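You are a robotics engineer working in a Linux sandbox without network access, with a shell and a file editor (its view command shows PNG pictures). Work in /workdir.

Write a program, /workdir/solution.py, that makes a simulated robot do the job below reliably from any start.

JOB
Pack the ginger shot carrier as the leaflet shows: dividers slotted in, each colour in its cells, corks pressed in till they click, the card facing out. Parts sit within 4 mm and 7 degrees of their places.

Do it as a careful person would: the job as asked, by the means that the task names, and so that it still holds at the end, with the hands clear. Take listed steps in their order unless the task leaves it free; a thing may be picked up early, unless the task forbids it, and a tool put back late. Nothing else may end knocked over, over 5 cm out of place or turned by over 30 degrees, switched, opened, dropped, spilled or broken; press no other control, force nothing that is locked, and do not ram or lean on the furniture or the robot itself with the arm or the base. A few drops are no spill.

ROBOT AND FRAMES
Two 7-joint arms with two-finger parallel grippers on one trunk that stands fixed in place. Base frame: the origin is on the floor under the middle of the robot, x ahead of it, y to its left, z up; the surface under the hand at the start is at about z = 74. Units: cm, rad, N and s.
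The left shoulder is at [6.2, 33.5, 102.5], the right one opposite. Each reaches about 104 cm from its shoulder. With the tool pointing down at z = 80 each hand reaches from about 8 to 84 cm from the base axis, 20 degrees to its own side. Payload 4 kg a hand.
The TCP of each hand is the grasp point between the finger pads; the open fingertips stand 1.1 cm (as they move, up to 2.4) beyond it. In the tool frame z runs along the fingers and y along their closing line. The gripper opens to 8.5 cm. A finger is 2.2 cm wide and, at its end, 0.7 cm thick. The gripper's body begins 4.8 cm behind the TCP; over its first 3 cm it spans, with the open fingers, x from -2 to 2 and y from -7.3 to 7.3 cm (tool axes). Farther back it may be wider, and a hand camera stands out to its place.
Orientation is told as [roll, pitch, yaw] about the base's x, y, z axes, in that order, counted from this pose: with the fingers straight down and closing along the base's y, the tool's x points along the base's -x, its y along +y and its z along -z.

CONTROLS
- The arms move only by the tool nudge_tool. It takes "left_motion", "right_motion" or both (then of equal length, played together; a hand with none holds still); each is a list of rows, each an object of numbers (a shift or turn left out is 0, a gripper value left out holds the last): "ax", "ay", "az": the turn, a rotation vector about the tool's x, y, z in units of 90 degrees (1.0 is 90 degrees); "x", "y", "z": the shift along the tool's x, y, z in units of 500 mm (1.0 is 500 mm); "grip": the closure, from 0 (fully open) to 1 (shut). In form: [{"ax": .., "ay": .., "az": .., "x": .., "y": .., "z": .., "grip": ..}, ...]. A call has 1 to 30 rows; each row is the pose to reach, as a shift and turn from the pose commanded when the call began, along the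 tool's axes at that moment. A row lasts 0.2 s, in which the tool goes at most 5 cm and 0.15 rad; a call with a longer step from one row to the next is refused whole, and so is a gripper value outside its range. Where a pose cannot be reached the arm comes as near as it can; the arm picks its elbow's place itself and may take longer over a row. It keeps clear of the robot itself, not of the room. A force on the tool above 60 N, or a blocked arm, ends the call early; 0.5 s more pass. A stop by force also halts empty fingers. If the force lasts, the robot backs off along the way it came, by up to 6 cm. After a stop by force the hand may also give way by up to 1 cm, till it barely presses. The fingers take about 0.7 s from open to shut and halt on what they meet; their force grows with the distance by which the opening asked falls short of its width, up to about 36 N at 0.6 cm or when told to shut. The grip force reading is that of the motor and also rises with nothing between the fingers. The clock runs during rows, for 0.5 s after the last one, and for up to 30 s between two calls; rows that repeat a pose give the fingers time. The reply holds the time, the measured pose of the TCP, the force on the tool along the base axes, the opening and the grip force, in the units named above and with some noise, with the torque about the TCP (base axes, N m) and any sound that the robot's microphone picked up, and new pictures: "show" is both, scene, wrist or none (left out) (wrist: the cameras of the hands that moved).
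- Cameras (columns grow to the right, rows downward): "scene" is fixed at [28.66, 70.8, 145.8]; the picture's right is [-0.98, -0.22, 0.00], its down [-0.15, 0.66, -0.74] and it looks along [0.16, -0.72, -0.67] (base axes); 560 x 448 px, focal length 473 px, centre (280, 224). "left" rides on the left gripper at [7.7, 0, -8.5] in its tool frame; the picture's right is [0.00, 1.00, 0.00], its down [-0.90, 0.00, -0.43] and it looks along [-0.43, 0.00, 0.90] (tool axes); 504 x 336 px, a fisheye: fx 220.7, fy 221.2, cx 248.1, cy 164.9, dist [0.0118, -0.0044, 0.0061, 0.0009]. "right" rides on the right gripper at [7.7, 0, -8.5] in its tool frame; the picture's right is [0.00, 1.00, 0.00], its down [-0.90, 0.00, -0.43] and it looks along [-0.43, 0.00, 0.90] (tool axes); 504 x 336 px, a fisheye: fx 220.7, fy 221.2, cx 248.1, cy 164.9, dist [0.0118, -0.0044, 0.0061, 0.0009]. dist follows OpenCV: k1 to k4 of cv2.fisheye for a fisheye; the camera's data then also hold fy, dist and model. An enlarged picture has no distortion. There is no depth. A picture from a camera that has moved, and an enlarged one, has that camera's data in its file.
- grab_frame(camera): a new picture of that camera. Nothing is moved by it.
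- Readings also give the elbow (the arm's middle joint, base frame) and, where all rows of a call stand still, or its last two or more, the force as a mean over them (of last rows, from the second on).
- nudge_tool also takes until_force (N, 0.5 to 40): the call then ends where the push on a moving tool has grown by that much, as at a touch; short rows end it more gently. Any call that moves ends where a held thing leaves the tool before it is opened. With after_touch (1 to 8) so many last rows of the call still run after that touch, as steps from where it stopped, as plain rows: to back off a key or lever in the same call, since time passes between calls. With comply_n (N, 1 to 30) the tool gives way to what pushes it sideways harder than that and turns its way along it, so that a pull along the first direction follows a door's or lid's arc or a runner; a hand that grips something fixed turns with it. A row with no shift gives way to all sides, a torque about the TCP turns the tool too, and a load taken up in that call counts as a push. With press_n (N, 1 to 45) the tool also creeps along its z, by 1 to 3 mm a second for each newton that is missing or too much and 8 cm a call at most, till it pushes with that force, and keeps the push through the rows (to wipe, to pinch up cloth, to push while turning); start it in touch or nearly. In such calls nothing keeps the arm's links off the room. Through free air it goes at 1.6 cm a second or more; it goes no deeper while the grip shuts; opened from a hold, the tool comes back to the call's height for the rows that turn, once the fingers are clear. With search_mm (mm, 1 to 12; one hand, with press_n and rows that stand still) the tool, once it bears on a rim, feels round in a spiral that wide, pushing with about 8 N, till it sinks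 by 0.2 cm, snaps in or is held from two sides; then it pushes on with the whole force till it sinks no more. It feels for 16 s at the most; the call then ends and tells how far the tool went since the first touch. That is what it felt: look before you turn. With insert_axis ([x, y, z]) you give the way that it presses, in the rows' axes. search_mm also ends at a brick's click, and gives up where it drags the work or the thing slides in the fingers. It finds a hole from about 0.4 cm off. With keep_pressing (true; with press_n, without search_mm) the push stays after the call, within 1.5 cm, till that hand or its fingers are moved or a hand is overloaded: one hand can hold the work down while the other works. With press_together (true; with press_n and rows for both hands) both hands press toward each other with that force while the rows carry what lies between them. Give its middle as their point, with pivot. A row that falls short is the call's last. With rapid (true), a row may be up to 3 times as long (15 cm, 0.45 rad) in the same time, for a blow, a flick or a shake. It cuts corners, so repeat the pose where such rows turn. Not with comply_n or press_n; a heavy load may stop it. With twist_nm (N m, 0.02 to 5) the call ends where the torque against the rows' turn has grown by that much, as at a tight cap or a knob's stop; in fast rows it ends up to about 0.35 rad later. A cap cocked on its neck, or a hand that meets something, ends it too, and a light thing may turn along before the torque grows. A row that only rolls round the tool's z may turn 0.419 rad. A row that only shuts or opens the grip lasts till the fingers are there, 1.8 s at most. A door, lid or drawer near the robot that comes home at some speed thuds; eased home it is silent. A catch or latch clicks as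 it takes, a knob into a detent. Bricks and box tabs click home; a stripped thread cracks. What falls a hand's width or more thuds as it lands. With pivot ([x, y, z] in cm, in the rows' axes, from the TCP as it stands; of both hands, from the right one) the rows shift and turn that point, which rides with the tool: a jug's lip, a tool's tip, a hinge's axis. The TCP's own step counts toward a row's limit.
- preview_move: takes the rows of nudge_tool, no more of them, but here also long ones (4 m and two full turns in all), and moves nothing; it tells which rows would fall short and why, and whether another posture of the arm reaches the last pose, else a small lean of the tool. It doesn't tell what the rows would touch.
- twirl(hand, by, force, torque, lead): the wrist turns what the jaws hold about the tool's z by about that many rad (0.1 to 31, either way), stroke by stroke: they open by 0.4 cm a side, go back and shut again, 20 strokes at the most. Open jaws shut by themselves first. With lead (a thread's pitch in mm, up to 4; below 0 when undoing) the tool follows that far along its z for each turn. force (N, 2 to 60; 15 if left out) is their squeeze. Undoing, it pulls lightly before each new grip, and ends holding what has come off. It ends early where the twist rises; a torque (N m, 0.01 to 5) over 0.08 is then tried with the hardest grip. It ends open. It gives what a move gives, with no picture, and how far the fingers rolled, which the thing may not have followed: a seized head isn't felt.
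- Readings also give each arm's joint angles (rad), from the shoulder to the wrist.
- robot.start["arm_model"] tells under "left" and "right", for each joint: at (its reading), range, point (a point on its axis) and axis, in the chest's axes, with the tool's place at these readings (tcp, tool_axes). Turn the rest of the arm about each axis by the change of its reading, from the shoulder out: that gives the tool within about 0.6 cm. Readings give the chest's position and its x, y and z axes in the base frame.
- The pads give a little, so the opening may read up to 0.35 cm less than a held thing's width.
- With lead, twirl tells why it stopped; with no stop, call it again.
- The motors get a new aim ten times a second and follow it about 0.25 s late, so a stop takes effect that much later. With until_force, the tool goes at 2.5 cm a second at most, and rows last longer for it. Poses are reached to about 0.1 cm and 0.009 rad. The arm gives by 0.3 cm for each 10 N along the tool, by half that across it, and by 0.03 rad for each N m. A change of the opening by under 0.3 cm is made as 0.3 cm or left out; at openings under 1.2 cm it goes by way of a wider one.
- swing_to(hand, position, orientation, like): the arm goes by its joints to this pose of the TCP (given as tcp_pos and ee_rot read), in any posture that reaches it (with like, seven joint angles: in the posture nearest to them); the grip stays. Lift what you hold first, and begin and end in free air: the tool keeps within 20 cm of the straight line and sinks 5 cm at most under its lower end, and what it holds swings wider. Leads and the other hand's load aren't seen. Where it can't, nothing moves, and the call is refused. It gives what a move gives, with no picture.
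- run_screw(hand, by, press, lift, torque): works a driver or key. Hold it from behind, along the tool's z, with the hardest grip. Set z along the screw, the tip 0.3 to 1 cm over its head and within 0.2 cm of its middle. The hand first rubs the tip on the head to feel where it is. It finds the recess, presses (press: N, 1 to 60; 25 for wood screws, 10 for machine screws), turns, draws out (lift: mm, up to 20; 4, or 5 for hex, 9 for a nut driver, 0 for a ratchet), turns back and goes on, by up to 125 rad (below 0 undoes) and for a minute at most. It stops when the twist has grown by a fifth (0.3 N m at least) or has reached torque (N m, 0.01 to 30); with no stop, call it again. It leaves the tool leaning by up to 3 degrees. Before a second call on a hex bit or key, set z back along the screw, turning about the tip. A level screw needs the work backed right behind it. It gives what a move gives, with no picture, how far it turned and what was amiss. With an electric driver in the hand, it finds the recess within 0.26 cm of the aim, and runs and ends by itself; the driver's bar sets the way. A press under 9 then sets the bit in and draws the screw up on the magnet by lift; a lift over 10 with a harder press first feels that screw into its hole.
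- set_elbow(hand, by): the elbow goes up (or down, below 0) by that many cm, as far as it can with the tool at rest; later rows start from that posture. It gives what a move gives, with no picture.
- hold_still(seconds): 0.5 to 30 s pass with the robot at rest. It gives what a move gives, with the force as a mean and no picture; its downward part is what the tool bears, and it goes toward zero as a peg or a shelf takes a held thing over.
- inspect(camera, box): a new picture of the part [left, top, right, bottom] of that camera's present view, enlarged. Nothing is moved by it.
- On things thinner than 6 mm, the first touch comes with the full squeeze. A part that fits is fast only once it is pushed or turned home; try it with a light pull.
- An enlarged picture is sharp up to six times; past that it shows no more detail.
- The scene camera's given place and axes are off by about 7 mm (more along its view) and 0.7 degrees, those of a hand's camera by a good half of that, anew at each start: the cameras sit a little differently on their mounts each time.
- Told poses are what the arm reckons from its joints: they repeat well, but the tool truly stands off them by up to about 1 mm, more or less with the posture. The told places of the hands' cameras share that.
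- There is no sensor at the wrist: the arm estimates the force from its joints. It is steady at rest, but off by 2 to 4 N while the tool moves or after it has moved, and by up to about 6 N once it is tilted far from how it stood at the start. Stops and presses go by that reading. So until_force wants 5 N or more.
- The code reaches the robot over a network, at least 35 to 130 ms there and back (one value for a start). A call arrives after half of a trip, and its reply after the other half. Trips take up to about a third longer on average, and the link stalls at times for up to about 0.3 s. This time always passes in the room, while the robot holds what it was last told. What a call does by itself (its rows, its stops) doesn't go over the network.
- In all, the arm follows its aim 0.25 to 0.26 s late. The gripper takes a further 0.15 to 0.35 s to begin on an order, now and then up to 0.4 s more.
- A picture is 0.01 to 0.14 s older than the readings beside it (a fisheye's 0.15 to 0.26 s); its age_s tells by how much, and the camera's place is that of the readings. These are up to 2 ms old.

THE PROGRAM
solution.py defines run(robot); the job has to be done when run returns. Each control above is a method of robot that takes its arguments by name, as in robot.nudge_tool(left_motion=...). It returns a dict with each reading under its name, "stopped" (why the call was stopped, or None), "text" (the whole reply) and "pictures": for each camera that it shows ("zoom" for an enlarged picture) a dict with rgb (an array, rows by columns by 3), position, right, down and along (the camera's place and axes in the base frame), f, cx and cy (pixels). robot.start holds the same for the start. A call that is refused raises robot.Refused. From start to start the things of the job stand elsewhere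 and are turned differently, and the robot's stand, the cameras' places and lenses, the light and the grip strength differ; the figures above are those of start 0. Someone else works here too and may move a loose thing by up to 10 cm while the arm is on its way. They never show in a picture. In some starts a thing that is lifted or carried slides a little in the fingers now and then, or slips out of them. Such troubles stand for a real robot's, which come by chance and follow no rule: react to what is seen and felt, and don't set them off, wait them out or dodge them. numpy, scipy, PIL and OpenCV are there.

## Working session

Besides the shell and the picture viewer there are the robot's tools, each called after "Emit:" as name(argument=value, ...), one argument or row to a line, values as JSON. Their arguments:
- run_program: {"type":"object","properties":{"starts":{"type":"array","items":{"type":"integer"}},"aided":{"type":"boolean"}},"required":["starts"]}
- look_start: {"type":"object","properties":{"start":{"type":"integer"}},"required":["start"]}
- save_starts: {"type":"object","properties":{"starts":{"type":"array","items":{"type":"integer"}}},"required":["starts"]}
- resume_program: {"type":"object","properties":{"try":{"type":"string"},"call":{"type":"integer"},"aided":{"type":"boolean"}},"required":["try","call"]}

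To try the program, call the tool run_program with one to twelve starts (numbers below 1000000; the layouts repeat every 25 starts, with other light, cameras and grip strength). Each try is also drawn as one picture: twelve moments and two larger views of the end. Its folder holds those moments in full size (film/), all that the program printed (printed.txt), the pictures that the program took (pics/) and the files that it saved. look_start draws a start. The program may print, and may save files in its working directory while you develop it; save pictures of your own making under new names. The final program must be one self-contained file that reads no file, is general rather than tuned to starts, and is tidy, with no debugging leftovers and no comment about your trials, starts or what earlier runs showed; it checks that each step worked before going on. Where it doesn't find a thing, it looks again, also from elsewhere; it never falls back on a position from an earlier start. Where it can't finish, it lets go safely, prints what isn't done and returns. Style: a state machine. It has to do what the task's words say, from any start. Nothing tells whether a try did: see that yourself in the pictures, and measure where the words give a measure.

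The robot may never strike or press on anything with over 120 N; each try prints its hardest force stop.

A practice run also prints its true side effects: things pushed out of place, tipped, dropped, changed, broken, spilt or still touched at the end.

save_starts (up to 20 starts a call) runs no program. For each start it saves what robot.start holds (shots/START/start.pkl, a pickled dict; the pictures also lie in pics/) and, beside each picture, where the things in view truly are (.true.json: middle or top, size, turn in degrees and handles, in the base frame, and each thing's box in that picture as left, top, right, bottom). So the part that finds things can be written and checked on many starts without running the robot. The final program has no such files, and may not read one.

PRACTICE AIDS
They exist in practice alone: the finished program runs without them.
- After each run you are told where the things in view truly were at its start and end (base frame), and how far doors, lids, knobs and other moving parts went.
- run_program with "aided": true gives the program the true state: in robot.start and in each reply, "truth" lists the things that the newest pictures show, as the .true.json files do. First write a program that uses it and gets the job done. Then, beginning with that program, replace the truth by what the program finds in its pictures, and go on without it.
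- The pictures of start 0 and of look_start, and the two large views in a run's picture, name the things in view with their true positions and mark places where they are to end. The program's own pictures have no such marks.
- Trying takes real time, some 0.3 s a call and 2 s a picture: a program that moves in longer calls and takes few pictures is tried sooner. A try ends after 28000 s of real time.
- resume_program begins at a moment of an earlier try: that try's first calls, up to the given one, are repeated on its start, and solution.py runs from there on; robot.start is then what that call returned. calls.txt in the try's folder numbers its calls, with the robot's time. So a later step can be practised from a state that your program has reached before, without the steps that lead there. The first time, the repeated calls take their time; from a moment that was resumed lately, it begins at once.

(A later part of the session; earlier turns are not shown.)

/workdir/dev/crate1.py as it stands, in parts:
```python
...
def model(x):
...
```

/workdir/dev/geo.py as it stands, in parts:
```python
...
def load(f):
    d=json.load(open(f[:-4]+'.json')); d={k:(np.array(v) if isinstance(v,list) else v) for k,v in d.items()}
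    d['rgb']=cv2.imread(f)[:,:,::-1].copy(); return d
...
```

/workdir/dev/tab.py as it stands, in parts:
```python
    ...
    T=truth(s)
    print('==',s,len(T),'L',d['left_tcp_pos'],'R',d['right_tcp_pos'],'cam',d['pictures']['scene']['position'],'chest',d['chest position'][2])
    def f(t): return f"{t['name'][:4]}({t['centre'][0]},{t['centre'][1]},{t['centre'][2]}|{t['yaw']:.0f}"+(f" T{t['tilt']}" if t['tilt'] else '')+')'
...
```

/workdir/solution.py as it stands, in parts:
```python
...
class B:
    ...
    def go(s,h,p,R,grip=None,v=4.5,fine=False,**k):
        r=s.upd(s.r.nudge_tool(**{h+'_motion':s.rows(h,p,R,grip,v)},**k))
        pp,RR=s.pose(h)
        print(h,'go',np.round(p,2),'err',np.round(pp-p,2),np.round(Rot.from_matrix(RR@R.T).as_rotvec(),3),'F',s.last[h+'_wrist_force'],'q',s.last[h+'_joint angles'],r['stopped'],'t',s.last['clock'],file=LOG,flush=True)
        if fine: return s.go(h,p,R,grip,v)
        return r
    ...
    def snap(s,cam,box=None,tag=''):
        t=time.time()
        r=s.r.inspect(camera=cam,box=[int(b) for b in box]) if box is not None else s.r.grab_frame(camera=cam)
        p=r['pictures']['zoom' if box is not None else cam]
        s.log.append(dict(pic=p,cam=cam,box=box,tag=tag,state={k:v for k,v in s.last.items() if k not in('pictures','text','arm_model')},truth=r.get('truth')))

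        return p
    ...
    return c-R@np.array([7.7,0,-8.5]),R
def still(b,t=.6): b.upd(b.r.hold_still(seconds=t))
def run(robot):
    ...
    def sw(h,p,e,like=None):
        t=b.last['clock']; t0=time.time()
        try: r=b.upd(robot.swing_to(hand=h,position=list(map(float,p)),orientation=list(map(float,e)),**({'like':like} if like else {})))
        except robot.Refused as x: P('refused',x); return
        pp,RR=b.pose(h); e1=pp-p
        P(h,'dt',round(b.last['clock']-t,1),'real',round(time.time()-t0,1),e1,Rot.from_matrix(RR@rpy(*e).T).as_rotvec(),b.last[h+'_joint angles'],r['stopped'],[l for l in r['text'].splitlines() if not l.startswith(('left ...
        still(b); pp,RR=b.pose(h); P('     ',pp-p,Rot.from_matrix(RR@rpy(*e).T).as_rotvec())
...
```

View /workdir/view/a.png

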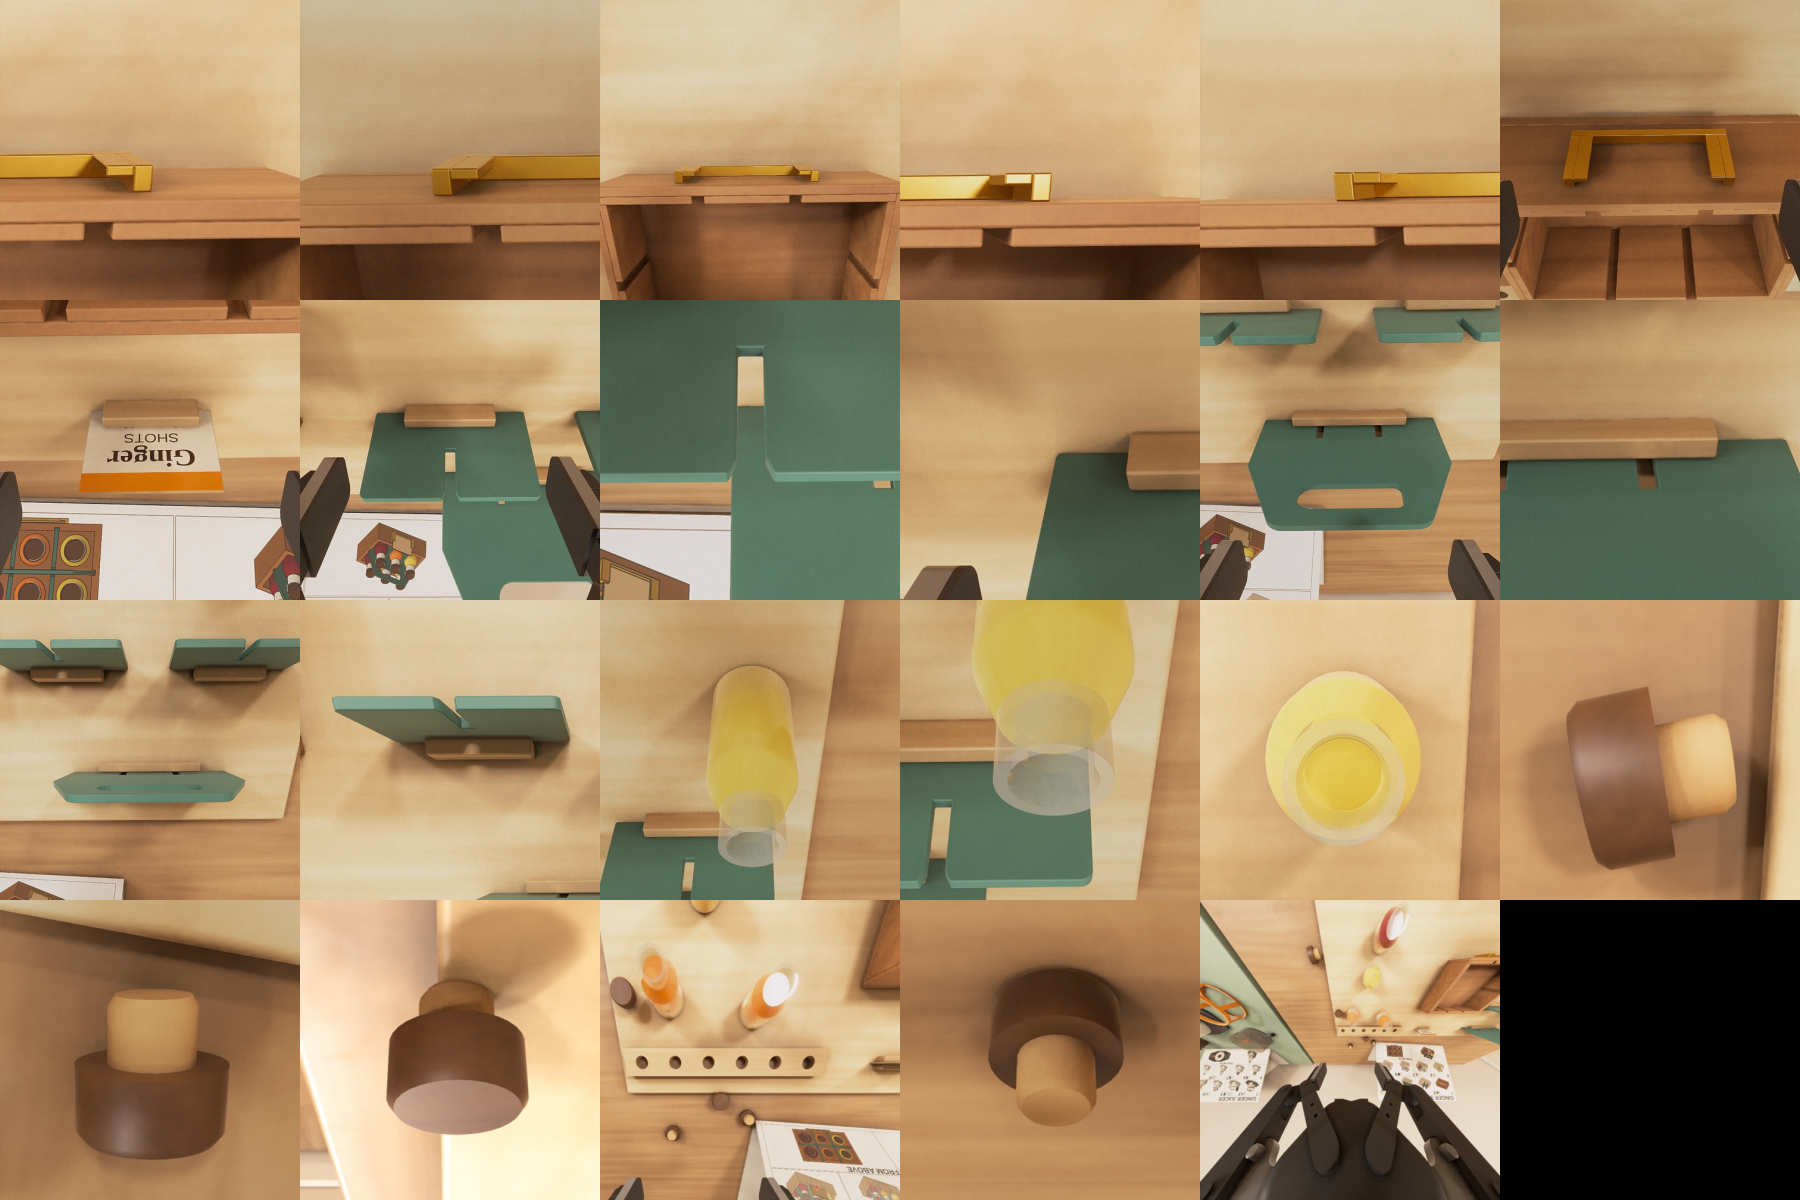

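```bash
cd /workdir; ls runs/008_start0/pics | head -8; ls runs/008_start0/pics | wc -l; cat runs/008_start0/pics/$(ls runs/008_start0/pics | grep zoom | grep json | head -1); echo; ls runs/011_start12/pics | head; df -h /workdir | tail -1; python3 - <<'E'
import json
t=json.load(open('shots/0/pics/000_scene.true.json')); print({k:(v if k!='things' else v[:1]+v[-3:]) for k,v in t.items()})
import pickle
L=pickle.load(open('runs/008_start0/log.pkl','rb'))
for i in (0,7,17,28,30): print(L[i]['box'],{k:v for k,v in L[i]['pic'].items() if k!='rgb'},L[i]['pic']['rgb'].shape)
E
ls -la --time-style=full-iso runs/011_start*/calls.txt runs/011_start*/solution.py | awk '{print $7,$9}'
```

```text
000_left.json
000_left.png
000_right.json
000_right.png
000_scene.json
000_scene.png
004_zoom.json
004_zoom.png
68
{"position": [35.17, 1.07, 96.48], "right": [0.0032, 1.0, -0.0008], "down": [0.9024, -0.0026, 0.431], "along": [0.431, -0.0021, -0.9024], "f": 1161.0, "cx": -10.2, "cy": 683.9, "age_s": 0.247}
000_left.json
000_left.png
000_right.json
000_right.png
000_scene.json
000_scene.png
002_right.json
002_right.png
004_right.json
004_right.png
/dev/vda        252G  1.8G   80G   3% /
{'time_s': 0.0, 'things': [{'name': 'short divider', 'centre': [48.0, 34.0, 78.1], 'size': [10.4, 0.5, 6.2], 'yaw': -90.0, 'tilt': 0, 'foot_top_z': [75.0, 81.2], 'box': [200, 331, 226, 407]}, {'name': 'cork stopper', 'centre': [25.4, -22.6, 76.3], 'size': [2.8, 2.7, 2.6], 'yaw': 11.0, 'tilt': 0, 'foot_top_z': [75.0, 77.6], 'box': [373, 180, 385, 193]}, {'name': 'cork stopper', 'centre': [36.4, -42.1, 75.4], 'size': [2.8, 2.7, 2.6], 'yaw': -170.0, 'tilt': 90, 'foot_top_z': [73.5, 77.3], 'box': [338, 136, 349, 147]}, {'name': 'cork stopper', 'centre': [66.2, -19.8, 75.3], 'size': [2.8, 2.7, 2.6], 'yaw': -43.0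, 'tilt': 180, 'foot_top_z': [74.0, 76.6], 'box': [210, 169, 222, 182]}]}
[np.float64(250.32092692405507), np.float64(62.68954300876541), np.float64(334.3209269240551), np.float64(118.68954300876541)] {'position': array([35.17,  1.07, 96.48]), 'right': array([ 3.2e-03,  1.0e+00, -8.0e-04]), 'down': array([ 0.9024, -0.0026,  0.431 ]), 'along': array([ 0.431 , -0.0021, -0.9024]), 'f': 1161.0, 'cx': -10.2, 'cy': 683.9, 'age_s': 0.247} (504, 504, 3)
[np.float64(148.22148446188484), np.float64(132.98581707062834), np.float64(348.22148446188487), np.float64(266.3191504039617)] {'position': array([32.52, 20.03, 87.77]), 'right': array([1.6e-03, 1.0e+00, 2.0e-04]), 'down': array([ 0.662 , -0.0012,  0.7495]), 'along': array([ 0.7495, -0.001 , -0.662 ]), 'f': 479.8, 'cx': 252.1, 'cy': 163.3, 'age_s': 0.23} (504, 504, 3)
[np.float64(51.775285396279315), np.float64(61.24918270978138), np.float64(271.7752853962793), np.float64(207.91584937644802)] {'position': array([ 35.86,  10.91, 103.42]), 'right': array([6.e-04, 1.e+00, 7.e-04]), 'down': array([ 9.028e-01, -9.000e-04,  4.300e-01]), 'along': array([ 4.300e-01,  3.000e-04, -9.028e-01]), 'f': 341.5, 'cx': 465.4, 'cy': 329.1, 'age_s': 0.234} (504, 504, 3)
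[np.float64(151.26269564267636), np.float64(0.0), np.float64(411.26269564267636), np.float64(173.33333333333334)] {'position': array([ 58.25, -28.03, 103.53]), 'right': array([-2.e-04,  1.e+00, -3.e-04]), 'down': array([9.014e-01, 4.000e-04, 4.329e-01]), 'along': array([ 4.329e-01, -3.000e-04, -9.014e-01]), 'f': 285.3, 'cx': 167.6, 'cy': 415.2, 'age_s': 0.232} (504, 504, 3)
[np.float64(204.0), np.float64(104.58137163081727), np.float64(504.0), np.float64(304.5813716308173)] {'position': array([ 39.62, -33.09, 104.75]), 'right': array([ 3.8e-03,  1.0e+00, -3.0e-04]), 'down': array([ 0.6653, -0.0023,  0.7467]), 'along': array([ 0.7467, -0.0031, -0.6653]), 'f': 117.5, 'cx': 251.8, 'cy': 251.8, 'age_s': 0.22} (504, 504, 3)
00:00:00.000000000 runs/011_start1/calls.txt
23:06:31.458221533 runs/011_start1/solution.py
00:00:00.000000000 runs/011_start11/calls.txt
23:06:29.327843049 runs/011_start11/solution.py
00:00:00.000000000 runs/011_start12/calls.txt
23:06:32.214253964 runs/011_start12/solution.py
00:00:00.000000000 runs/011_start14/calls.txt
23:07:26.905044762 runs/011_start14/solution.py
00:00:00.000000000 runs/011_start17/calls.txt
23:06:28.014632520 runs/011_start17/solution.py
00:00:00.000000000 runs/011_start2/calls.txt
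23:07:27.824687360 runs/011_start2/solution.py
00:00:00.000000000 runs/011_start3/calls.txt
23:07:26.948194733 runs/011_start3/solution.py
00:00:00.000000000 runs/011_start8/calls.txt
23:07:24.756545425 runs/011_start8/solution.py
```

View /workdir/runs/013_start12/film.png

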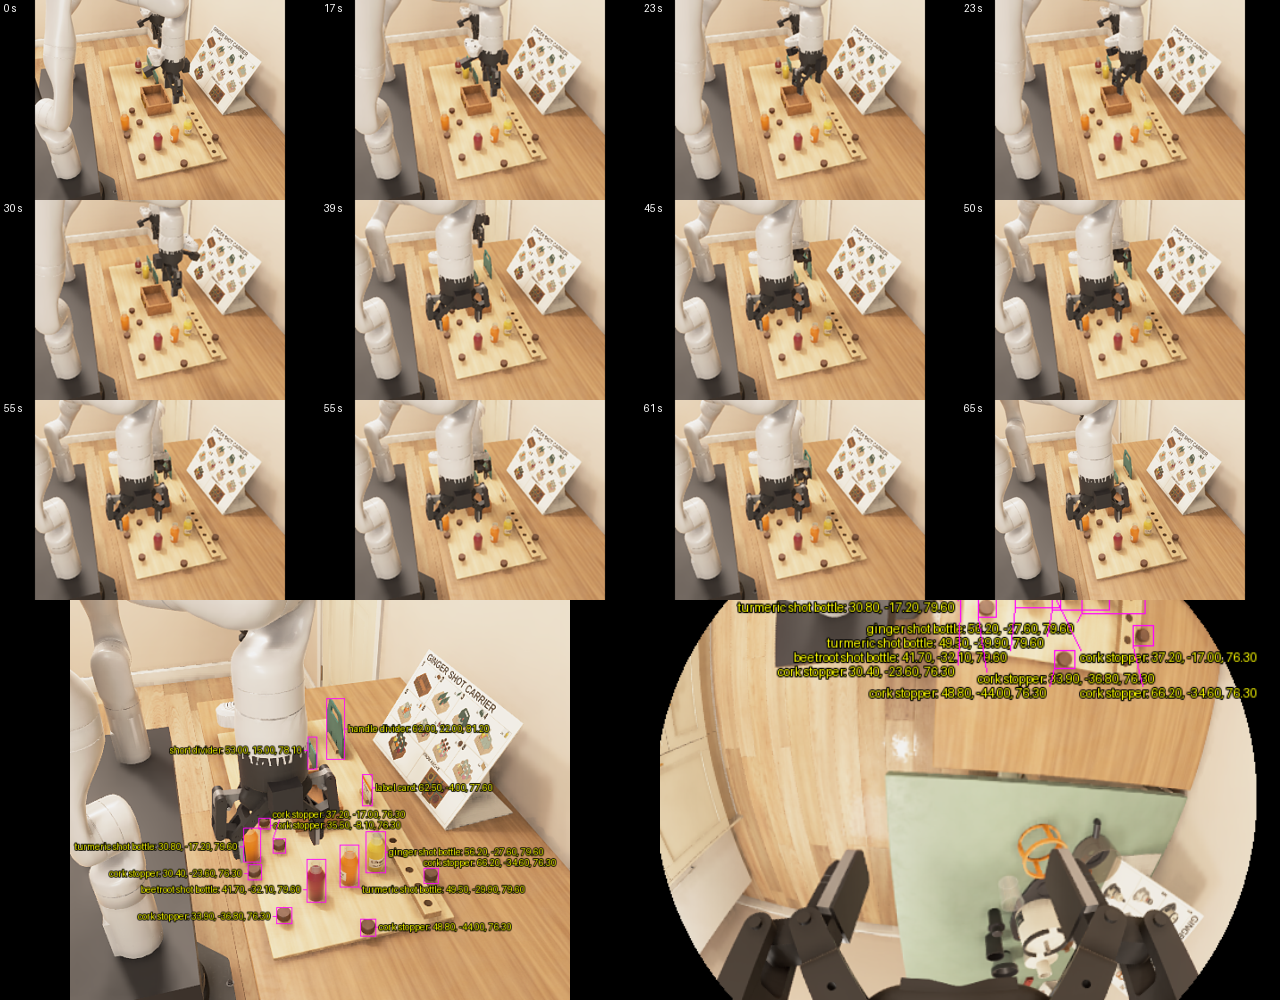

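```bash
mkdir -p /workdir/dev/src; cd /workdir/dev/src
cat > a_geometry.py <<'E'
"""Pack the ginger shot carrier: dividers, bottles, corks, card, in the leaflet's order.

The file has five layers: geometry, the parts' shapes, the arms, vision, planning.
The state machine `Packer` at the end drives them. Lengths are in cm, angles in rad.
"""
import enum
import itertools
from dataclasses import dataclass, field, replace

import cv2
import numpy as np
from scipy import ndimage
from scipy.spatial.transform import Rotation

# ---------------------------------------------------------------------------- geometry

X, Y, Z = np.eye(3)
FINGERS_DOWN = np.diag([-1.0, 1.0, -1.0])


def unit(vectors):
    return vectors / (np.linalg.norm(vectors, axis=-1, keepdims=True) + 1e-12)


def wrap(angle):
    return (angle + np.pi) % (2 * np.pi) - np.pi


def turn(rotation_vector):
    return cv2.Rodrigues(np.asarray(rotation_vector, float))[0]


def turn_vector(matrix):
    return Rotation.from_matrix(matrix).as_rotvec()


class Frame:
    """A rigid placement: called on points in its own axes, it gives them in the outer ones."""

    def __init__(self, p=(0, 0, 0), R=np.eye(3)):
        self.p, self.R = np.array(p, float), R

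    def __call__(self, points):
        return np.asarray(points, float) @ self.R.T + self.p

    def __matmul__(self, other):
        return Frame(self(other.p), self.R @ other.R)

    def inverse(self):
        return Frame(-self.p @ self.R, self.R.T)

    def shifted(self, shift):
        return Frame(self.p + shift, self.R)

    @property
    def yaw(self):
        return np.arctan2(-self.R[0, 1], self.R[1, 1])

    @property
    def tilt(self):
        return np.arccos(np.clip(self.R[2, 2], -1, 1))


def placed(p, yaw=0.0, tilt=0.0):
    """The frame at p whose z leans by `tilt` toward the direction `yaw`."""
    return Frame(p, turn(yaw * Z) @ turn(tilt * Y))


def tool_frame(pose):
    """The frame of a hand's pose [x, y, z, roll, pitch, yaw]."""
    return Frame(pose[:3], turn(pose[5] * Z) @ turn(pose[4] * Y) @ turn(pose[3] * X) @ FINGERS_DOWN)


def tool_pose(frame, near_yaw=0.0):
    """The pose of a hand's frame, with the yaw wound to lie nearest to `near_yaw`."""
    roll, pitch, yaw = Rotation.from_matrix(frame.R @ FINGERS_DOWN).as_euler("xyz")
    return np.r_[frame.p, roll, pitch, near_yaw + wrap(yaw - near_yaw)]


def moved(pose, shift):
    return pose + np.r_[shift, 0, 0, 0]


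def steps(start, goal, stride=4.8, swing=0.14):
    """Evenly spaced poses from start (left out) to goal."""
    change = goal - start
    count = max(np.linalg.norm(change[:3]) / stride, np.linalg.norm(change[3:]) / swing, 1)
    return np.linspace(start, goal, int(np.ceil(count)) + 1)[1:]


@dataclass
class Solid:
    """A box, or a cylinder about its z, with the given half sizes."""
    frame: Frame
    half: np.ndarray
    round: bool = False

    def within(self, outer):
        return Solid(outer @ self.frame, self.half, self.round)

    def distance(self, points):
        local = np.abs((points - self.frame.p) @ self.frame.R)
        if self.round:
            excess = np.c_[np.hypot(local[:, 0], local[:, 1]), local[:, 2]] - self.half[1:]
        else:
            excess = local - self.half
        return np.linalg.norm(np.maximum(excess, 0), axis=1) + np.minimum(excess.max(1), 0)

    def hides(self, points, eye, skin=0.03):
        """Which of the points lie behind this solid, seen from the eye."""
        start = (points - self.frame.p) @ self.frame.R
        ray = (eye - points) @ self.frame.R + 1e-9
        half = self.half - skin
        low, high = (-half - start) / ray, (half - start) / ray
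        enter, leave = np.minimum(low, high).max(1), np.maximum(low, high).min(1)
        if self.round:
            square = (ray[:, :2] ** 2).sum(1)
            middle = -(ray[:, :2] * start[:, :2]).sum(1) / square
            spare = middle ** 2 - ((start[:, :2] ** 2).sum(1) - half[0] ** 2) / square
            reach = np.sqrt(np.maximum(spare, 0))
            enter, leave = np.maximum(enter, middle - reach), np.minimum(leave, middle + reach)
        return (enter < leave) & (leave > 0) & (enter < 1)


def box(xs, ys, zs):
    spans = np.array([xs, ys, zs], float)
    return Solid(Frame(spans.mean(1)), np.abs(spans[:, 1] - spans[:, 0]) / 2)


def cylinder(radius, low, high):
    return Solid(Frame((0, 0, (low + high) / 2)), np.array([radius, radius, (high - low) / 2]), True)


def rod(start, end, radius):
    along = unit(end - start)
    frame = placed((start + end) / 2, np.arctan2(along[1], along[0]), np.arccos(along[2]))
    return Solid(frame, np.array([radius, radius, np.linalg.norm(end - start) / 2 + radius]), True)

E
cat > c_arm.py <<'E'

# ---------------------------------------------------------------------------- arms

WIDEST = 8.5
PARK_POSE = np.array([40.0, 47.0, 108.0, 0.0, 0.0, np.pi / 2])   # of the left hand
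PARK_POSTURE = [-0.35, 0.2, 0.0, 1.5, 0.0, 1.45, 1.9]
MIRROR = np.array([1, -1, 1, -1, 1, -1])


class Chain:
    """An arm's joints, to foresee where its links go and whether it reaches."""

    def __init__(self, model, chest):
        self.zero = np.array(model["at"])
        self.limits = np.array(model["range"])
        self.axes = np.array(model["axis"]) @ chest.R.T
        self.points = chest(model["point"])
        self.tool = chest @ Frame(model["tcp"], np.array(model["tool_axes"]).T)
        self.skew = np.array([np.cross(np.eye(3), axis) for axis in unit(self.axes)])
        self.skew_squared = self.skew @ self.skew

    def forward(self, joints):
        """The tool's frame, and each joint's axis and a point on it."""
        change = (joints - self.zero)[:, None, None]
        turns = np.eye(3) + np.sin(change) * self.skew + (1 - np.cos(change)) * self.skew_squared
        axes, points = np.empty((7, 3)), np.empty((7, 3))
        R, p = np.eye(3), np.zeros(3)
        for i in range(7):
            axes[i], points[i] = R @ self.axes[i], R @ self.points[i] + p
            R = R @ turns[i]
            p = points[i] - R @ self.points[i]
        return Frame(R @ self.tool.p + p, R @ self.tool.R), axes, points

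    def track(self, joints, goal, margin=0.06):
        """The joints after the least change that brings the tool to a nearby frame, or None."""
        for _ in range(6):
            tool, axes, points = self.forward(joints)
            error = np.r_[(goal.p - tool.p) / 100, np.cross(tool.R.T, goal.R.T).sum(0) / 2]
            if np.abs(error).max() < 2e-3:
                inside = (joints > self.limits[:, 0] + margin) & (joints < self.limits[:, 1] - margin)
                return joints if inside.all() and joints[3] > 0.25 else None
            jacobian = np.r_[np.cross(axes, tool.p - points).T / 100, axes.T]
            joints = joints + jacobian.T @ np.linalg.solve(jacobian @ jacobian.T + 1e-5 * np.eye(6), error)
        return None


class Arm:
    """One arm with its gripper and camera. Its poses are in the base frame, less `offset`."""

    def __init__(self, robot, side, readings):
        self.robot, self.side, self.readings = robot, side, readings
        chest = Frame(readings["chest position"], np.array(readings["chest axes"]).T)
        self.chain = Chain(readings["arm_model"][side], chest)
        self.mirror = np.ones(6) if side == "left" else MIRROR
        self.offset = np.zeros(3)          # how far this arm's readings stand off the other's
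        self.mount_error = Frame()         # the camera's true place, in its told axes
        self.aim = self.measured()         # the pose last commanded
        picture = readings["pictures"][side]
        self.lens = picture["f"], np.array([picture["cx"], picture["cy"]])
        self.picture_size = np.array(picture["rgb"].shape[1::-1])
        self.mount = tool_frame(self.aim).inverse() @ camera_frame(picture)

    def read(self, name):
        return np.array(self.readings[f"{self.side}_{name}"], float)

    def measured(self, near_yaw=0.0):
        pose = np.r_[self.read("tcp_pos") - self.offset, self.read("ee_rot")]
        pose[5] = near_yaw + wrap(pose[5] - near_yaw)
        return pose

    @property
    def pose(self):
        return self.measured(self.aim[5])

    @property
    def frame(self):
        return tool_frame(self.pose)

    @property
    def joints(self):
        return self.read("joint angles")

    @property
    def opening(self):
        return float(self.read("opening"))

    def call(self, control, **arguments):
        reply = getattr(self.robot, control)(**arguments)
        self.readings.update(reply)
        return reply

    def rows(self, poses, opening=None):
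        """Poses as rows: shifts and turns from the aim, along the tool's axes."""
        back = tool_frame(self.aim).inverse()
        rows = []
        for pose in poses:
            step = back @ tool_frame(pose)
            values = np.r_[step.p / 50, turn_vector(step.R) / (np.pi / 2)]
            rows.append(dict(zip(("x", "y", "z", "ax", "ay", "az"), values.tolist())))
            if opening is not None:
                rows[-1]["grip"] = float(np.clip(1 - opening / WIDEST, 0, 1))
        return {f"{self.side}_motion": rows}

    def move(self, *goals, stride=4.8, opening=None, settle=False, **guards):
        """Go through the goals in straight lines. Gives why the move ended early, or None."""
        poses, start = [], self.aim
        for goal in goals:
            poses += [start] * bool(poses) + list(steps(start, goal, stride))
            start = goal
        poses += [start] * 2 * settle
        while poses:
            count = sum(1 for _ in itertools.takewhile(
                lambda pose: np.linalg.norm(pose[3:] - self.aim[3:]) < 3.0, poses[:30]))
            batch, poses = poses[:count], poses[count:]
            reply = self.call("nudge_tool", **self.rows(batch, opening), **guards)
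            self.aim = self.measured((self.aim[5] + batch[-1][5]) / 2)
            if reply["stopped"] or "out of reach" in reply["text"]:
                return reply["stopped"] or "out of reach"
            # In free air the arm stands within half a motor step of its aim.
            slack = np.inf if guards else np.repeat([0.06, 0.005], 3)
            self.aim = np.clip(batch[-1], self.aim - slack, self.aim + slack)
        return None

    def grip(self, opening):
        """Drive the fingers to an opening and wait till they are there."""
        return self.call("nudge_tool", **self.rows([self.aim], opening))

    def wait(self, seconds):
        return self.call("hold_still", seconds=seconds)

    def reset_posture(self):
        """Swing to the parking pose with the elbow up and the wrist unwound."""
        pose = PARK_POSE * self.mirror
        try:
            self.call("swing_to", hand=self.side, position=pose[:3].tolist(),
                      orientation=pose[3:].tolist(), like=PARK_POSTURE)
        except self.robot.Refused:
            return False
        self.aim = self.measured(pose[5])
        return True

    def sight_pose(self, target, distance, yaw, pitch=0.0, roll=0.0):
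        """The pose from which the camera sees the target just ahead of the fingertips."""
        pose = np.array([0, 0, 0, roll, pitch, yaw])
        eye = np.asarray(target) - distance * tool_frame(pose).R @ unit(np.array([-0.22, 0, 1]))
        return moved(pose, eye - tool_frame(pose)(self.mount.p))

    def look(self, target, radius):
        """An enlarged picture of the ball of that radius round the target."""
        local = (self.frame @ self.mount @ self.mount_error).inverse()(target)
        focal, centre = self.lens
        middle = centre + focal * np.arccos(unit(local)[2]) * unit(local[:2])
        half = np.clip(focal * np.arctan(radius / np.linalg.norm(local)), 42, self.picture_size[1] / 2)
        middle = np.clip(middle, half, self.picture_size - half)
        corners = np.r_[middle - half, middle + half].round().astype(int).tolist()
        reply = self.robot.inspect(camera=self.side, box=corners)
        return View(reply["pictures"]["zoom"], self)


def camera_frame(picture):
    return Frame(picture["position"], np.array([picture["right"], picture["down"], picture["along"]]).T)

E
cd /workdir
cat > dev/rec.py <<'E'

# ================= DEV TAIL (never in the final program) =================
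import pickle as _pickle, time as _time, traceback as _tb
_LOG=open('log.txt','w')
np.set_printoptions(precision=2,suppress=True,linewidth=200)
def dbg(*a): print(*a,file=_LOG,flush=True)
class Recorder:
    def __init__(s,robot):
        s._r=robot; s.Refused=robot.Refused; s.start=robot.start; s.calls=[]; s.tag=''; s.truth={}; s.n=0; s.clock=0
        s._keep('start',{},robot.start)
    def _keep(s,name,kw,r):
        c={k:v for k,v in r.items() if k!='pictures'}
        c['pictures']={k:{a:b for a,b in p.items() if a!='rgb'} for k,p in r.get('pictures',{}).items()}
        s.calls.append((name,kw,c,s.tag)); s.clock=r.get('clock',s.clock)
        t=r.get('truth')
        if t is not None: s.seen=t['things'] if isinstance(t,dict) else t
    def __getattr__(s,name):
        f=getattr(s._r,name)
        def g(**kw):
            s.n+=1
            try: r=f(**kw)
            except s.Refused as e:
                s.calls.append((name,kw,{'refused':str(e)},s.tag)); dbg('  REFUSED',name,e); raise
            s._keep(name,kw,r)
            ex=[l for l in r['text'].splitlines() if not l.startswith(('left_','right_','chest','clock'))] if name not in('inspect','grab_frame') else []
            if ex: dbg(f'  #{s.n} t{s.clock}',ex)
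            return r
        return g
    def save(s): _pickle.dump(s.calls,open('calls.pkl','wb'))
def run(robot):
    rec=Recorder(robot)
    try: main(rec)
    except Exception: dbg(_tb.format_exc()); print(_tb.format_exc()[-600:])
    finally: rec.save()
E
cat > dev/collect.py <<'E'
class View:
    def __init__(s,*a): pass
def main(robot):
    rd=dict(robot.start); arms={h:Arm(robot,h,rd) for h in ('left','right')}
    rng=np.random.default_rng(int(abs(rd['left_tcp_pos'][0])*100))
    def go(a,pose,**k):
        q=a.joints
        for p in steps(a.aim,pose):
            q=a.chain.track(q,tool_frame(p))
            if q is None: dbg('predicted infeasible',a.side,pose); return False
        r=a.move(pose,settle=True,**k); dbg(a.side,pose,'q',a.joints,'dq',np.abs(q-a.joints).max().round(2),'err',(a.pose-pose).round(3)*[1,1,1,10,10,10],r,rd['clock']); return r is None
    for a in arms.values():
        p=a.aim.copy(); p[2]=max(p[2],108); a.move(p); dbg(a.reset_posture(),a.joints,rd['clock'])
    T={}
    def note():
        for t in robot.seen: T[(t['name'],tuple(t['centre']))]=t
    for h,a in arms.items():
        robot.tag='survey'
        for x,y in ((42,42),(60,30),(42,16),(60,2)):
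            go(a,np.array([x,y,108,0,0,np.pi/2])*a.mirror)
            for cx in (37,68):
                a.look(np.array([cx,(y+2)*a.mirror[1],75]),22); note()
        C=[np.array(t['centre'])-[14.5,0,0] for t in T.values() if 'card' in t['name']][0]; C[2]=78
        robot.tag='crate'
        for yaw,pitch,roll,off in ((0.1,0,.25,0),(0.1,-.3,-.2,0),(1.57,.1,0,0),(3.1,-.1,0,0)):
            go(a,a.sight_pose(C,26,*(np.array([yaw,pitch,roll])*a.mirror[[5,4,3]]))); a.look(C,11.5)
        robot.tag='close'
        todo=[t for t in T.values() if (t['centre'][1]>0)==(h=='left') or (h=='left' and 'cork' not in t['name'] and 'bottle' not in t['name'])]
        todo=[t for t in todo if h=='left' or 'card' not in t['name']]
        todo.sort(key=lambda t:abs(t['centre'][1]))
        for t in todo:
            c=np.array(t['centre']); yaw=(rng.uniform(.6,1.8) if c[0]>62 else rng.uniform(1,3.5))*a.mirror[5]
            for k in range(2 if t['tilt'] or 'cork' in t['name'] else 1):
                p=np.array([c[0],c[1],94,0,0,yaw]); 
                if k: p[:3]=tool_frame(p)([-9,4,0])
                if c[0]>66: p[2]=98
                p[0]=min(p[0],70)
                if go(a,p): a.look(c,4 if 'cork' in t['name'] else 10 if 'handle' in t['name'] else 7)
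        p=a.aim.copy(); p[2]=108; go(a,p); go(a,PARK_POSE*a.mirror)
    _pickle.dump(list(T.values()),open('truth.pkl','wb'))
E
cat dev/src/a_geometry.py dev/src/c_arm.py dev/rec.py dev/collect.py > solution.py; python3 -c "import ast;ast.parse(open('solution.py').read())"
```

```text
(no output)
```

Emit:
run_program(
  starts=[0,5,16,19],
  aided=true,
)

```text
start 0: the program ran to its end; ended at 106 s after 92 calls; force stops 0; side effects: none; picture: runs/014_start0/film.png
truly, at the start (base frame, cm): short divider middle [48.0, 34.0, 78.1], turned -90.0 degrees; short divider middle [48.0, 20.0, 78.1], turned -90.0 degrees; handle divider middle [57.0, 27.0, 81.2], turned -90.0 degrees; ginger shot bottle middle [40.4, -27.6, 79.6], turned -174.0 degrees; ginger shot bottle middle [38.2, 38.0, 79.6], turned 78.0 degrees; turmeric shot bottle middle [50.1, -32.3, 79.6], turned -113.0 degrees; turmeric shot bottle middle [51.3, -20.8, 79.6], turned -69.0 degrees; beetroot shot bottle middle [27.5, 22.3, 79.6], turned -174.0 degrees; beetroot shot bottle middle [34.3, -26.0, 79.6], turned -96.0 degrees; label card middle [57.5, 1.0, 77.6], turned -90.0 degrees; cork stopper middle [49.9, -37.6, 76.3], turned -4.0 degrees; cork stopper middle [63.1, -24.8, 75.3], turned 133.0 degrees; cork stopper middle [69.0, -33.0, 75.3], turned 80.0 degrees; cork stopper middle [25.4, -22.6, 76.3], turned 11.0 degrees; cork stopper middle [36.4, -42.1, 75.4], turned -170.0 degrees; cork stopper middle [66.2, -19.8, 75.3], turned -43.0 degrees
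truly, at the end (base frame, cm): short divider middle [48.0, 34.0, 78.1], turned -90.0 degrees; short divider middle [48.0, 20.0, 78.1], turned -90.0 degrees; handle divider middle [57.0, 27.0, 81.2], turned -90.0 degrees; ginger shot bottle middle [40.4, -27.6, 79.6], turned -174.0 degrees; ginger shot bottle middle [38.2, 38.0, 79.6], turned 78.0 degrees; turmeric shot bottle middle [50.1, -32.3, 79.6], turned -113.0 degrees; turmeric shot bottle middle [51.3, -20.8, 79.6], turned -69.0 degrees; beetroot shot bottle middle [27.5, 22.3, 79.6], turned -174.0 degrees; beetroot shot bottle middle [34.3, -26.0, 79.6], turned -96.0 degrees; label card middle [57.5, 1.0, 77.6], turned -90.0 degrees; cork stopper middle [49.9, -37.6, 76.3], turned -4.0 degrees; cork stopper middle [63.1, -24.8, 75.3], turned 133.0 degrees; cork stopper middle [69.0, -33.0, 75.3], turned 80.0 degrees; cork stopper middle [25.4, -22.6, 76.3], turned 11.0 degrees; cork stopper middle [36.4, -42.1, 75.4], turned -170.0 degrees; cork stopper middle [66.2, -19.8, 75.3], turned -43.0 degrees

start 5: the program ran to its end; ended at 108 s after 93 calls; force stops 0; side effects: none; picture: runs/014_start5/film.png
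truly, at the start (base frame, cm): short divider middle [53.0, 29.0, 78.1], turned -90.0 degrees; short divider middle [53.0, 15.0, 78.1], turned -90.0 degrees; handle divider middle [62.0, 22.0, 81.2], turned -90.0 degrees; ginger shot bottle middle [56.8, -25.6, 79.6], turned 45.0 degrees; ginger shot bottle middle [42.9, 23.6, 79.6], turned -33.0 degrees; turmeric shot bottle middle [37.5, -50.1, 75.9], turned -8.0 degrees; turmeric shot bottle middle [48.4, -24.1, 79.6], turned 14.0 degrees; beetroot shot bottle middle [30.2, 9.9, 79.6], turned 7.0 degrees; beetroot shot bottle middle [45.9, -37.3, 79.6], turned 91.0 degrees; label card middle [62.5, -4.0, 77.6], turned -90.0 degrees; cork stopper middle [61.0, 10.0, 76.3], turned 14.0 degrees; cork stopper middle [50.6, -30.5, 76.3], turned -59.0 degrees; cork stopper middle [37.8, -12.0, 76.3], turned -64.0 degrees; cork stopper middle [61.6, -50.1, 75.3], turned -3.0 degrees; cork stopper middle [39.6, -25.5, 76.3], turned 72.0 degrees; cork stopper middle [68.8, -23.9, 75.4], turned -69.0 degrees
truly, at the end (base frame, cm): short divider middle [53.0, 29.0, 78.1], turned -90.0 degrees; short divider middle [53.0, 15.0, 78.1], turned -90.0 degrees; handle divider middle [62.0, 22.0, 81.2], turned -90.0 degrees; ginger shot bottle middle [56.8, -25.6, 79.6], turned 45.0 degrees; ginger shot bottle middle [42.9, 23.6, 79.6], turned -33.0 degrees; turmeric shot bottle middle [37.5, -50.1, 75.9], turned -8.0 degrees; turmeric shot bottle middle [48.4, -24.1, 79.6], turned 14.0 degrees; beetroot shot bottle middle [30.2, 9.9, 79.6], turned 7.0 degrees; beetroot shot bottle middle [45.9, -37.3, 79.6], turned 91.0 degrees; label card middle [62.5, -4.0, 77.6], turned -90.0 degrees; cork stopper middle [61.0, 10.0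, 76.3], turned 14.0 degrees; cork stopper middle [50.6, -30.5, 76.3], turned -59.0 degrees; cork stopper middle [37.8, -12.0, 76.3], turned -64.0 degrees; cork stopper middle [61.6, -50.1, 75.3], turned -3.0 degrees; cork stopper middle [39.6, -25.5, 76.3], turned 72.0 degrees; cork stopper middle [68.8, -23.9, 75.4], turned -69.0 degrees

start 16: the program ran to its end; ended at 116 s after 92 calls; force stops 0; side effects: none; picture: runs/014_start16/film.png
truly, at the start (base frame, cm): short divider middle [48.0, 29.0, 78.1], turned -90.0 degrees; short divider middle [48.0, 15.0, 78.1], turned -90.0 degrees; handle divider middle [57.0, 22.0, 81.2], turned -90.0 degrees; ginger shot bottle middle [48.0, -25.9, 79.6], turned 132.0 degrees; ginger shot bottle middle [61.3, 17.5, 79.6], turned -155.0 degrees; turmeric shot bottle middle [34.2, -42.8, 79.6], turned 12.0 degrees; turmeric shot bottle middle [27.7, -23.1, 79.6], turned -141.0 degrees; beetroot shot bottle middle [32.7, 20.1, 79.6], turned -73.0 degrees; beetroot shot bottle middle [44.6, -39.6, 79.6], turned 143.0 degrees; label card middle [57.5, -4.0, 77.6], turned -90.0 degrees; cork stopper middle [39.4, 11.5, 76.3], turned 40.0 degrees; cork stopper middle [33.8, -3.3, 76.3], turned 12.0 degrees; cork stopper middle [26.8, -16.1, 76.3], turned -57.0 degrees; cork stopper middle [35.5, -19.5, 76.3], turned 110.0 degrees; cork stopper middle [39.9, -27.4, 76.3], turned -106.0 degrees; cork stopper middle [67.9, -35.0, 75.3], turned 68.0 degrees
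truly, at the end (base frame, cm): short divider middle [48.0, 29.0, 78.1], turned -90.0 degrees; short divider middle [48.0, 15.0, 78.1], turned -90.0 degrees; handle divider middle [57.0, 22.0, 81.2], turned -90.0 degrees; ginger shot bottle middle [48.0, -25.9, 79.6], turned 132.0 degrees; ginger shot bottle middle [61.3, 17.5, 79.6], turned -155.0 degrees; turmeric shot bottle middle [34.2, -42.8, 79.6], turned 12.0 degrees; turmeric shot bottle middle [27.7, -23.1, 79.6], turned -141.0 degrees; beetroot shot bottle middle [32.7, 20.1, 79.6], turned -73.0 degrees; beetroot shot bottle middle [44.6, -39.6, 79.6], turned 143.0 degrees; label card middle [57.5, -4.0, 77.6], turned -90.0 degrees; cork stopper middle [39.4, 11.5, 76.3], turned 40.0 degrees; cork stopper middle [33.8, -3.3, 76.3], turned 12.0 degrees; cork stopper middle [26.8, -16.1, 76.3], turned -57.0 degrees; cork stopper middle [35.5, -19.5, 76.3], turned 110.0 degrees; cork stopper middle [39.9, -27.4, 76.3], turned -106.0 degrees; cork stopper middle [67.9, -35.0, 75.3], turned 68.0 degrees

start 19: the program ran to its end; ended at 117 s after 94 calls; force stops 0; side effects: none; picture: runs/014_start19/film.png
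truly, at the start (base frame, cm): short divider middle [48.0, 24.0, 78.1], turned -90.0 degrees; short divider middle [48.0, 10.0, 78.1], turned -90.0 degrees; handle divider middle [57.0, 17.0, 81.2], turned -90.0 degrees; ginger shot bottle middle [26.6, -5.1, 79.6], turned 146.0 degrees; ginger shot bottle middle [28.4, 26.3, 79.6], turned -62.0 degrees; turmeric shot bottle middle [51.1, -55.6, 75.9], turned -1.0 degrees; turmeric shot bottle middle [41.2, -33.0, 79.6], turned 112.0 degrees; beetroot shot bottle middle [43.7, 26.7, 79.6], turned -176.0 degrees; beetroot shot bottle middle [32.9, -23.9, 79.6], turned 20.0 degrees; label card middle [57.5, -9.0, 77.6], turned -90.0 degrees; cork stopper middle [50.5, -33.0, 76.3], turned 14.0 degrees; cork stopper middle [28.6, -29.9, 76.3], turned 125.0 degrees; cork stopper middle [61.1, -48.9, 76.3], turned -91.0 degrees; cork stopper middle [34.1, -40.6, 76.3], turned -65.0 degrees; cork stopper middle [40.5, -41.0, 76.3], turned 118.0 degrees; cork stopper middle [45.7, -49.2, 76.3], turned 119.0 degrees
truly, at the end (base frame, cm): short divider middle [48.0, 24.0, 78.1], turned -90.0 degrees; short divider middle [48.0, 10.0, 78.1], turned -90.0 degrees; handle divider middle [57.0, 17.0, 81.2], turned -90.0 degrees; ginger shot bottle middle [26.6, -5.1, 79.6], turned 146.0 degrees; ginger shot bottle middle [28.4, 26.3, 79.6], turned -62.0 degrees; turmeric shot bottle middle [51.1, -55.6, 75.9], turned -1.0 degrees; turmeric shot bottle middle [41.2, -33.0, 79.6], turned 112.0 degrees; beetroot shot bottle middle [43.7, 26.7, 79.6], turned -176.0 degrees; beetroot shot bottle middle [32.9, -23.9, 79.6], turned 20.0 degrees; label card middle [57.5, -9.0, 77.6], turned -90.0 degrees; cork stopper middle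 [50.5, -33.0, 76.3], turned 14.0 degrees; cork stopper middle [28.6, -29.9, 76.3], turned 125.0 degrees; cork stopper middle [61.1, -48.9, 76.3], turned -91.0 degrees; cork stopper middle [34.1, -40.6, 76.3], turned -65.0 degrees; cork stopper middle [40.5, -41.0, 76.3], turned 118.0 degrees; cork stopper middle [45.7, -49.2, 76.3], turned 119.0 degrees
```

```bash
cd /workdir; cut -c1-190 runs/014_start16/log.txt | head -50; grep -h -e infeas -e REFUS -e '#' runs/014_*/log.txt | cut -c1-200 | head
```

```text
  #1 t1.0 ["left joints allow a turn about the tool's z of: [0.698, -5.934]"]
True [-0.4   0.14  0.    1.6  -0.01  1.41  1.97] 3.5
  #3 t4.4 ["right joints allow a turn about the tool's z of: [6.109, -1.047]"]
True [-0.34  0.14  0.06  1.6  -0.01  1.41  1.97] 11.5
  #5 t13.0 ["left joints allow a turn about the tool's z of: [1.222, -4.887]"]
left [ 42.    42.   108.     0.     0.     1.57] q [-0.29  0.15 -0.06  1.59  0.01  1.41  1.8 ] dq 0.01 err [ 0.03 -0.03 -0.04  0.03 -0.05  0.  ] None 13.0
  #8 t15.3 ["left joints allow a turn about the tool's z of: [1.745, -4.887]"]
left [ 60.    30.   108.     0.     0.     1.57] q [-0.02  0.58 -0.15  0.96  0.09  1.61  1.46] dq 0.03 err [ 0.   -0.02 -0.12  0.03 -0.05  0.  ] None 15.3
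  #11 t17.7 ["left joints allow a turn about the tool's z of: [2.094, -4.189]"]
left [ 42.    16.   108.     0.     0.     1.57] q [ 0.24  0.23 -0.26  1.5   0.06  1.42  1.07] dq 0.01 err [-0.01  0.01 -0.14  0.02 -0.05  0.  ] None 17.7
  #14 t20.3 ["left joints allow a turn about the tool's z of: [2.094, -4.189]"]
left [ 60.     2.   108.     0.     0.     1.57] q [ 0.48  0.89 -0.22  0.37  0.18  1.89  1.01] dq 0.02 err [ 0.06  0.02 -0.14  0.02 -0.05  0.  ] None 20.3
  #17 t23.8 ["left joints allow a turn about the tool's z of: [1.222, -5.585]"]
left [45.52 -8.07 94.38  0.25  0.    0.1 ] q [ 0.73  0.92 -0.42  0.85  0.44  1.67  2.  ] dq 0.01 err [ 0.1   0.06 -0.11  0.07  0.    0.01] None 23.8
  #19 t26.0 ["left joints allow a turn about the tool's z of: [1.92, -6.109]"]
left [39.79 -1.05 94.5  -0.2  -0.3   0.1 ] q [ 0.36  0.39 -0.68  1.9   0.65  0.7   1.65] dq 0.2 err [ 0.    0.07  0.07  0.03 -0.02  0.01] None 26.0
  #21 t29.4 ["left joints allow a turn about the tool's z of: [3.142, -4.712]"]
left [43.12 -0.22 94.64  0.    0.1   1.57] q [ 0.41  0.53 -0.41  1.54  0.16  1.05  0.73] dq 0.0 err [ 0.02  0.07 -0.01  0.02 -0.04  0.02] None 29.4
  #23 t33.0 ["left joints allow a turn about the tool's z of: [4.538, -2.967]"]
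left [42.6  -3.87 95.06  0.   -0.1   3.1 ] q [ 0.73  0.63 -0.02  1.29 -0.05  1.3  -0.7 ] dq 0.01 err [ 0.05  0.06 -0.01 -0.04  0.02  0.  ] None 33.0
  #25 t36.0 ["left joints allow a turn about the tool's z of: [2.793, -4.014]"]
left [57.5  -4.   94.    0.    0.    1.85] q [ 0.53  0.89 -0.26  0.83  0.21  1.44  0.57] dq 0.0 err [ 0.02  0.13 -0.04 -0.03 -0.05  0.01] None 36.0
  #27 t38.3 ["left joints allow a turn about the tool's z of: [3.316, -5.061]"]
left [39.4  11.5  94.    0.    0.    1.71] q [ 0.3   0.36 -0.36  1.82  0.15  0.99  0.7 ] dq 0.01 err [ 0.03 -0.01 -0.02 -0.02 -0.03  0.05] None 38.3
  #29 t40.1 ["left joints allow a turn about the tool's z of: [2.269, -4.014]"]
left [34.17 19.85 94.    0.    0.    1.71] q [ 0.12  0.17 -0.36  2.07  0.08  0.92  0.9 ] dq 0.01 err [ 0.01 -0.06 -0.01 -0.02 -0.03  0.05] None 40.1
  #31 t43.3 ["left joints allow a turn about the tool's z of: [4.363, -3.84]"]
left [48.   15.   94.    0.    0.    3.04] q [ 0.36  0.45 -0.07  1.63  0.03  1.06 -0.33] dq 0.01 err [ 0.03  0.03  0.04  0.   -0.02  0.03] None 43.3
  #33 t45.1 ["left joints allow a turn about the tool's z of: [3.84, -3.142]"]
left [61.3  17.5  94.    0.    0.    3.23] q [ 0.27  0.71  0.01  1.16 -0.    1.27 -0.36] dq 0.0 err [ 0.04  0.04  0.03 -0.01  0.    0.  ] None 45.1
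  #35 t49.5 ["left joints allow a turn about the tool's z of: [2.967, -4.712]"]
left [32.7  20.1  94.    0.    0.    1.03] q [-0.07  0.16 -0.58  2.1   0.12  0.92  1.52] dq 0.02 err [ 0.02 -0.07  0.03  0.03 -0.07  0.03] None 49.5
  #37 t53.5 ["left joints allow a turn about the tool's z of: [3.84, -3.84]"]
left [57.   22.   94.    0.    0.    2.92] q [ 0.17  0.59 -0.07  1.39  0.05  1.17 -0.02] dq 0.01 err [-0.01  0.03  0.04 -0.02 -0.03 -0.02] None 53.5
  #39 t57.1 ["left joints allow a turn about the tool's z of: [2.443, -5.934]"]
left [48.   29.   94.    0.    0.    1.25] q [-0.26  0.43 -0.5   1.73  0.23  1.04  1.57] dq 0.01 err [ 0.03  0.03  0.04  0.02  0.01 -0.01] None 57.1
  #41 t58.9 ["left joints allow a turn about the tool's z of: [2.269, -4.887]"]
left [ 48.    29.   108.     0.     0.     1.25] q [-0.28  0.31 -0.53  1.42  0.15  1.45  1.65] dq 0.0 err [-0.02 -0.03  0.03  0.04  0.01 -0.01] None 58.9
  #42 t61.0 ["left joints allow a turn about the tool's z of: [1.222, -5.061]"]
left [ 40.    47.   108.     0.     0.     1.57] q [-0.67  0.15 -0.33  1.59  0.05  1.41  1.91] dq 0.02 err [-0.05 -0.02  0.03  0.    0.   -0.02] None 61.0
  #43 t62.4 ["right joints allow a turn about the tool's z of: [4.887, -1.222]"]
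right [ 42.   -42.   108.    -0.     0.    -1.57] q [-0.24  0.14  0.01  1.59 -0.    1.4   1.82] dq 0.0 err [-0.05  0.04  0.    0.02  0.   -0.  ] None 62.4
  #46 t64.8 ["right joints allow a turn about the tool's z of: [5.061, -1.745]"]
right [ 60.   -30.   108.    -0.     0.    -1.57] q [ 0.    0.57 -0.11  0.97  0.06  1.6   1.48] dq 0.05 err [-0.06  0.03  0.    0.02  0.   -0.  ] None 64.8
  #49 t67.1 ["right joints allow a turn about the tool's z of: [4.189, -2.094]"]
right [ 42.   -16.   108.    -0.     0.    -1.57] q [ 0.27  0.21 -0.22  1.51  0.05  1.42  1.08] dq 0.01 err [-0.08 -0.03  0.01  0.03  0.   -0.01] None 67.1
  #52 t69.7 ["right joints allow a turn about the tool's z of: [4.189, -2.094]"]
right [ 60.    -2.   108.    -0.     0.    -1.57] q [ 0.48  0.88 -0.18  0.39  0.15  1.87  1.01] dq 0.0 err [-0.01  0.01  0.03  0.02  0.   -0.  ] None 69.7
  #55 t73.2 ["right joints allow a turn about the tool's z of: [6.109, -1.222]"]
right [45.49 -0.05 94.45 -0.25  0.   -0.1 ] q [ 0.57  0.75 -0.44  1.17  0.43  1.5   2.03] dq 0.01 err [ 0.03  0.03  0.04  0.   -0.02  0.  ] None 73.2
  #1 t1.2 ["left joints allow a turn about the tool's z of: [0.698, -5.934]"]
  #3 t4.8 ["right joints allow a turn about the tool's z of: [6.109, -1.047]"]
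  #5 t10.6 ["left joints allow a turn about the tool's z of: [1.222, -4.887]"]
  #8 t12.7 ["left joints allow a turn about the tool's z of: [1.745, -5.061]"]
  #11 t14.8 ["left joints allow a turn about the tool's z of: [2.094, -4.363]"]
  #14 t17.2 ["left joints allow a turn about the tool's z of: [2.094, -4.189]"]
  #17 t20.4 ["left joints allow a turn about the tool's z of: [1.222, -5.934]"]
  #19 t22.4 ["left joints allow a turn about the tool's z of: [1.745, -6.283]"]
  #21 t25.6 ["left joints allow a turn about the tool's z of: [3.142, -5.061]"]
  #23 t29.0 ["left joints allow a turn about the tool's z of: [4.538, -3.316]"]
```

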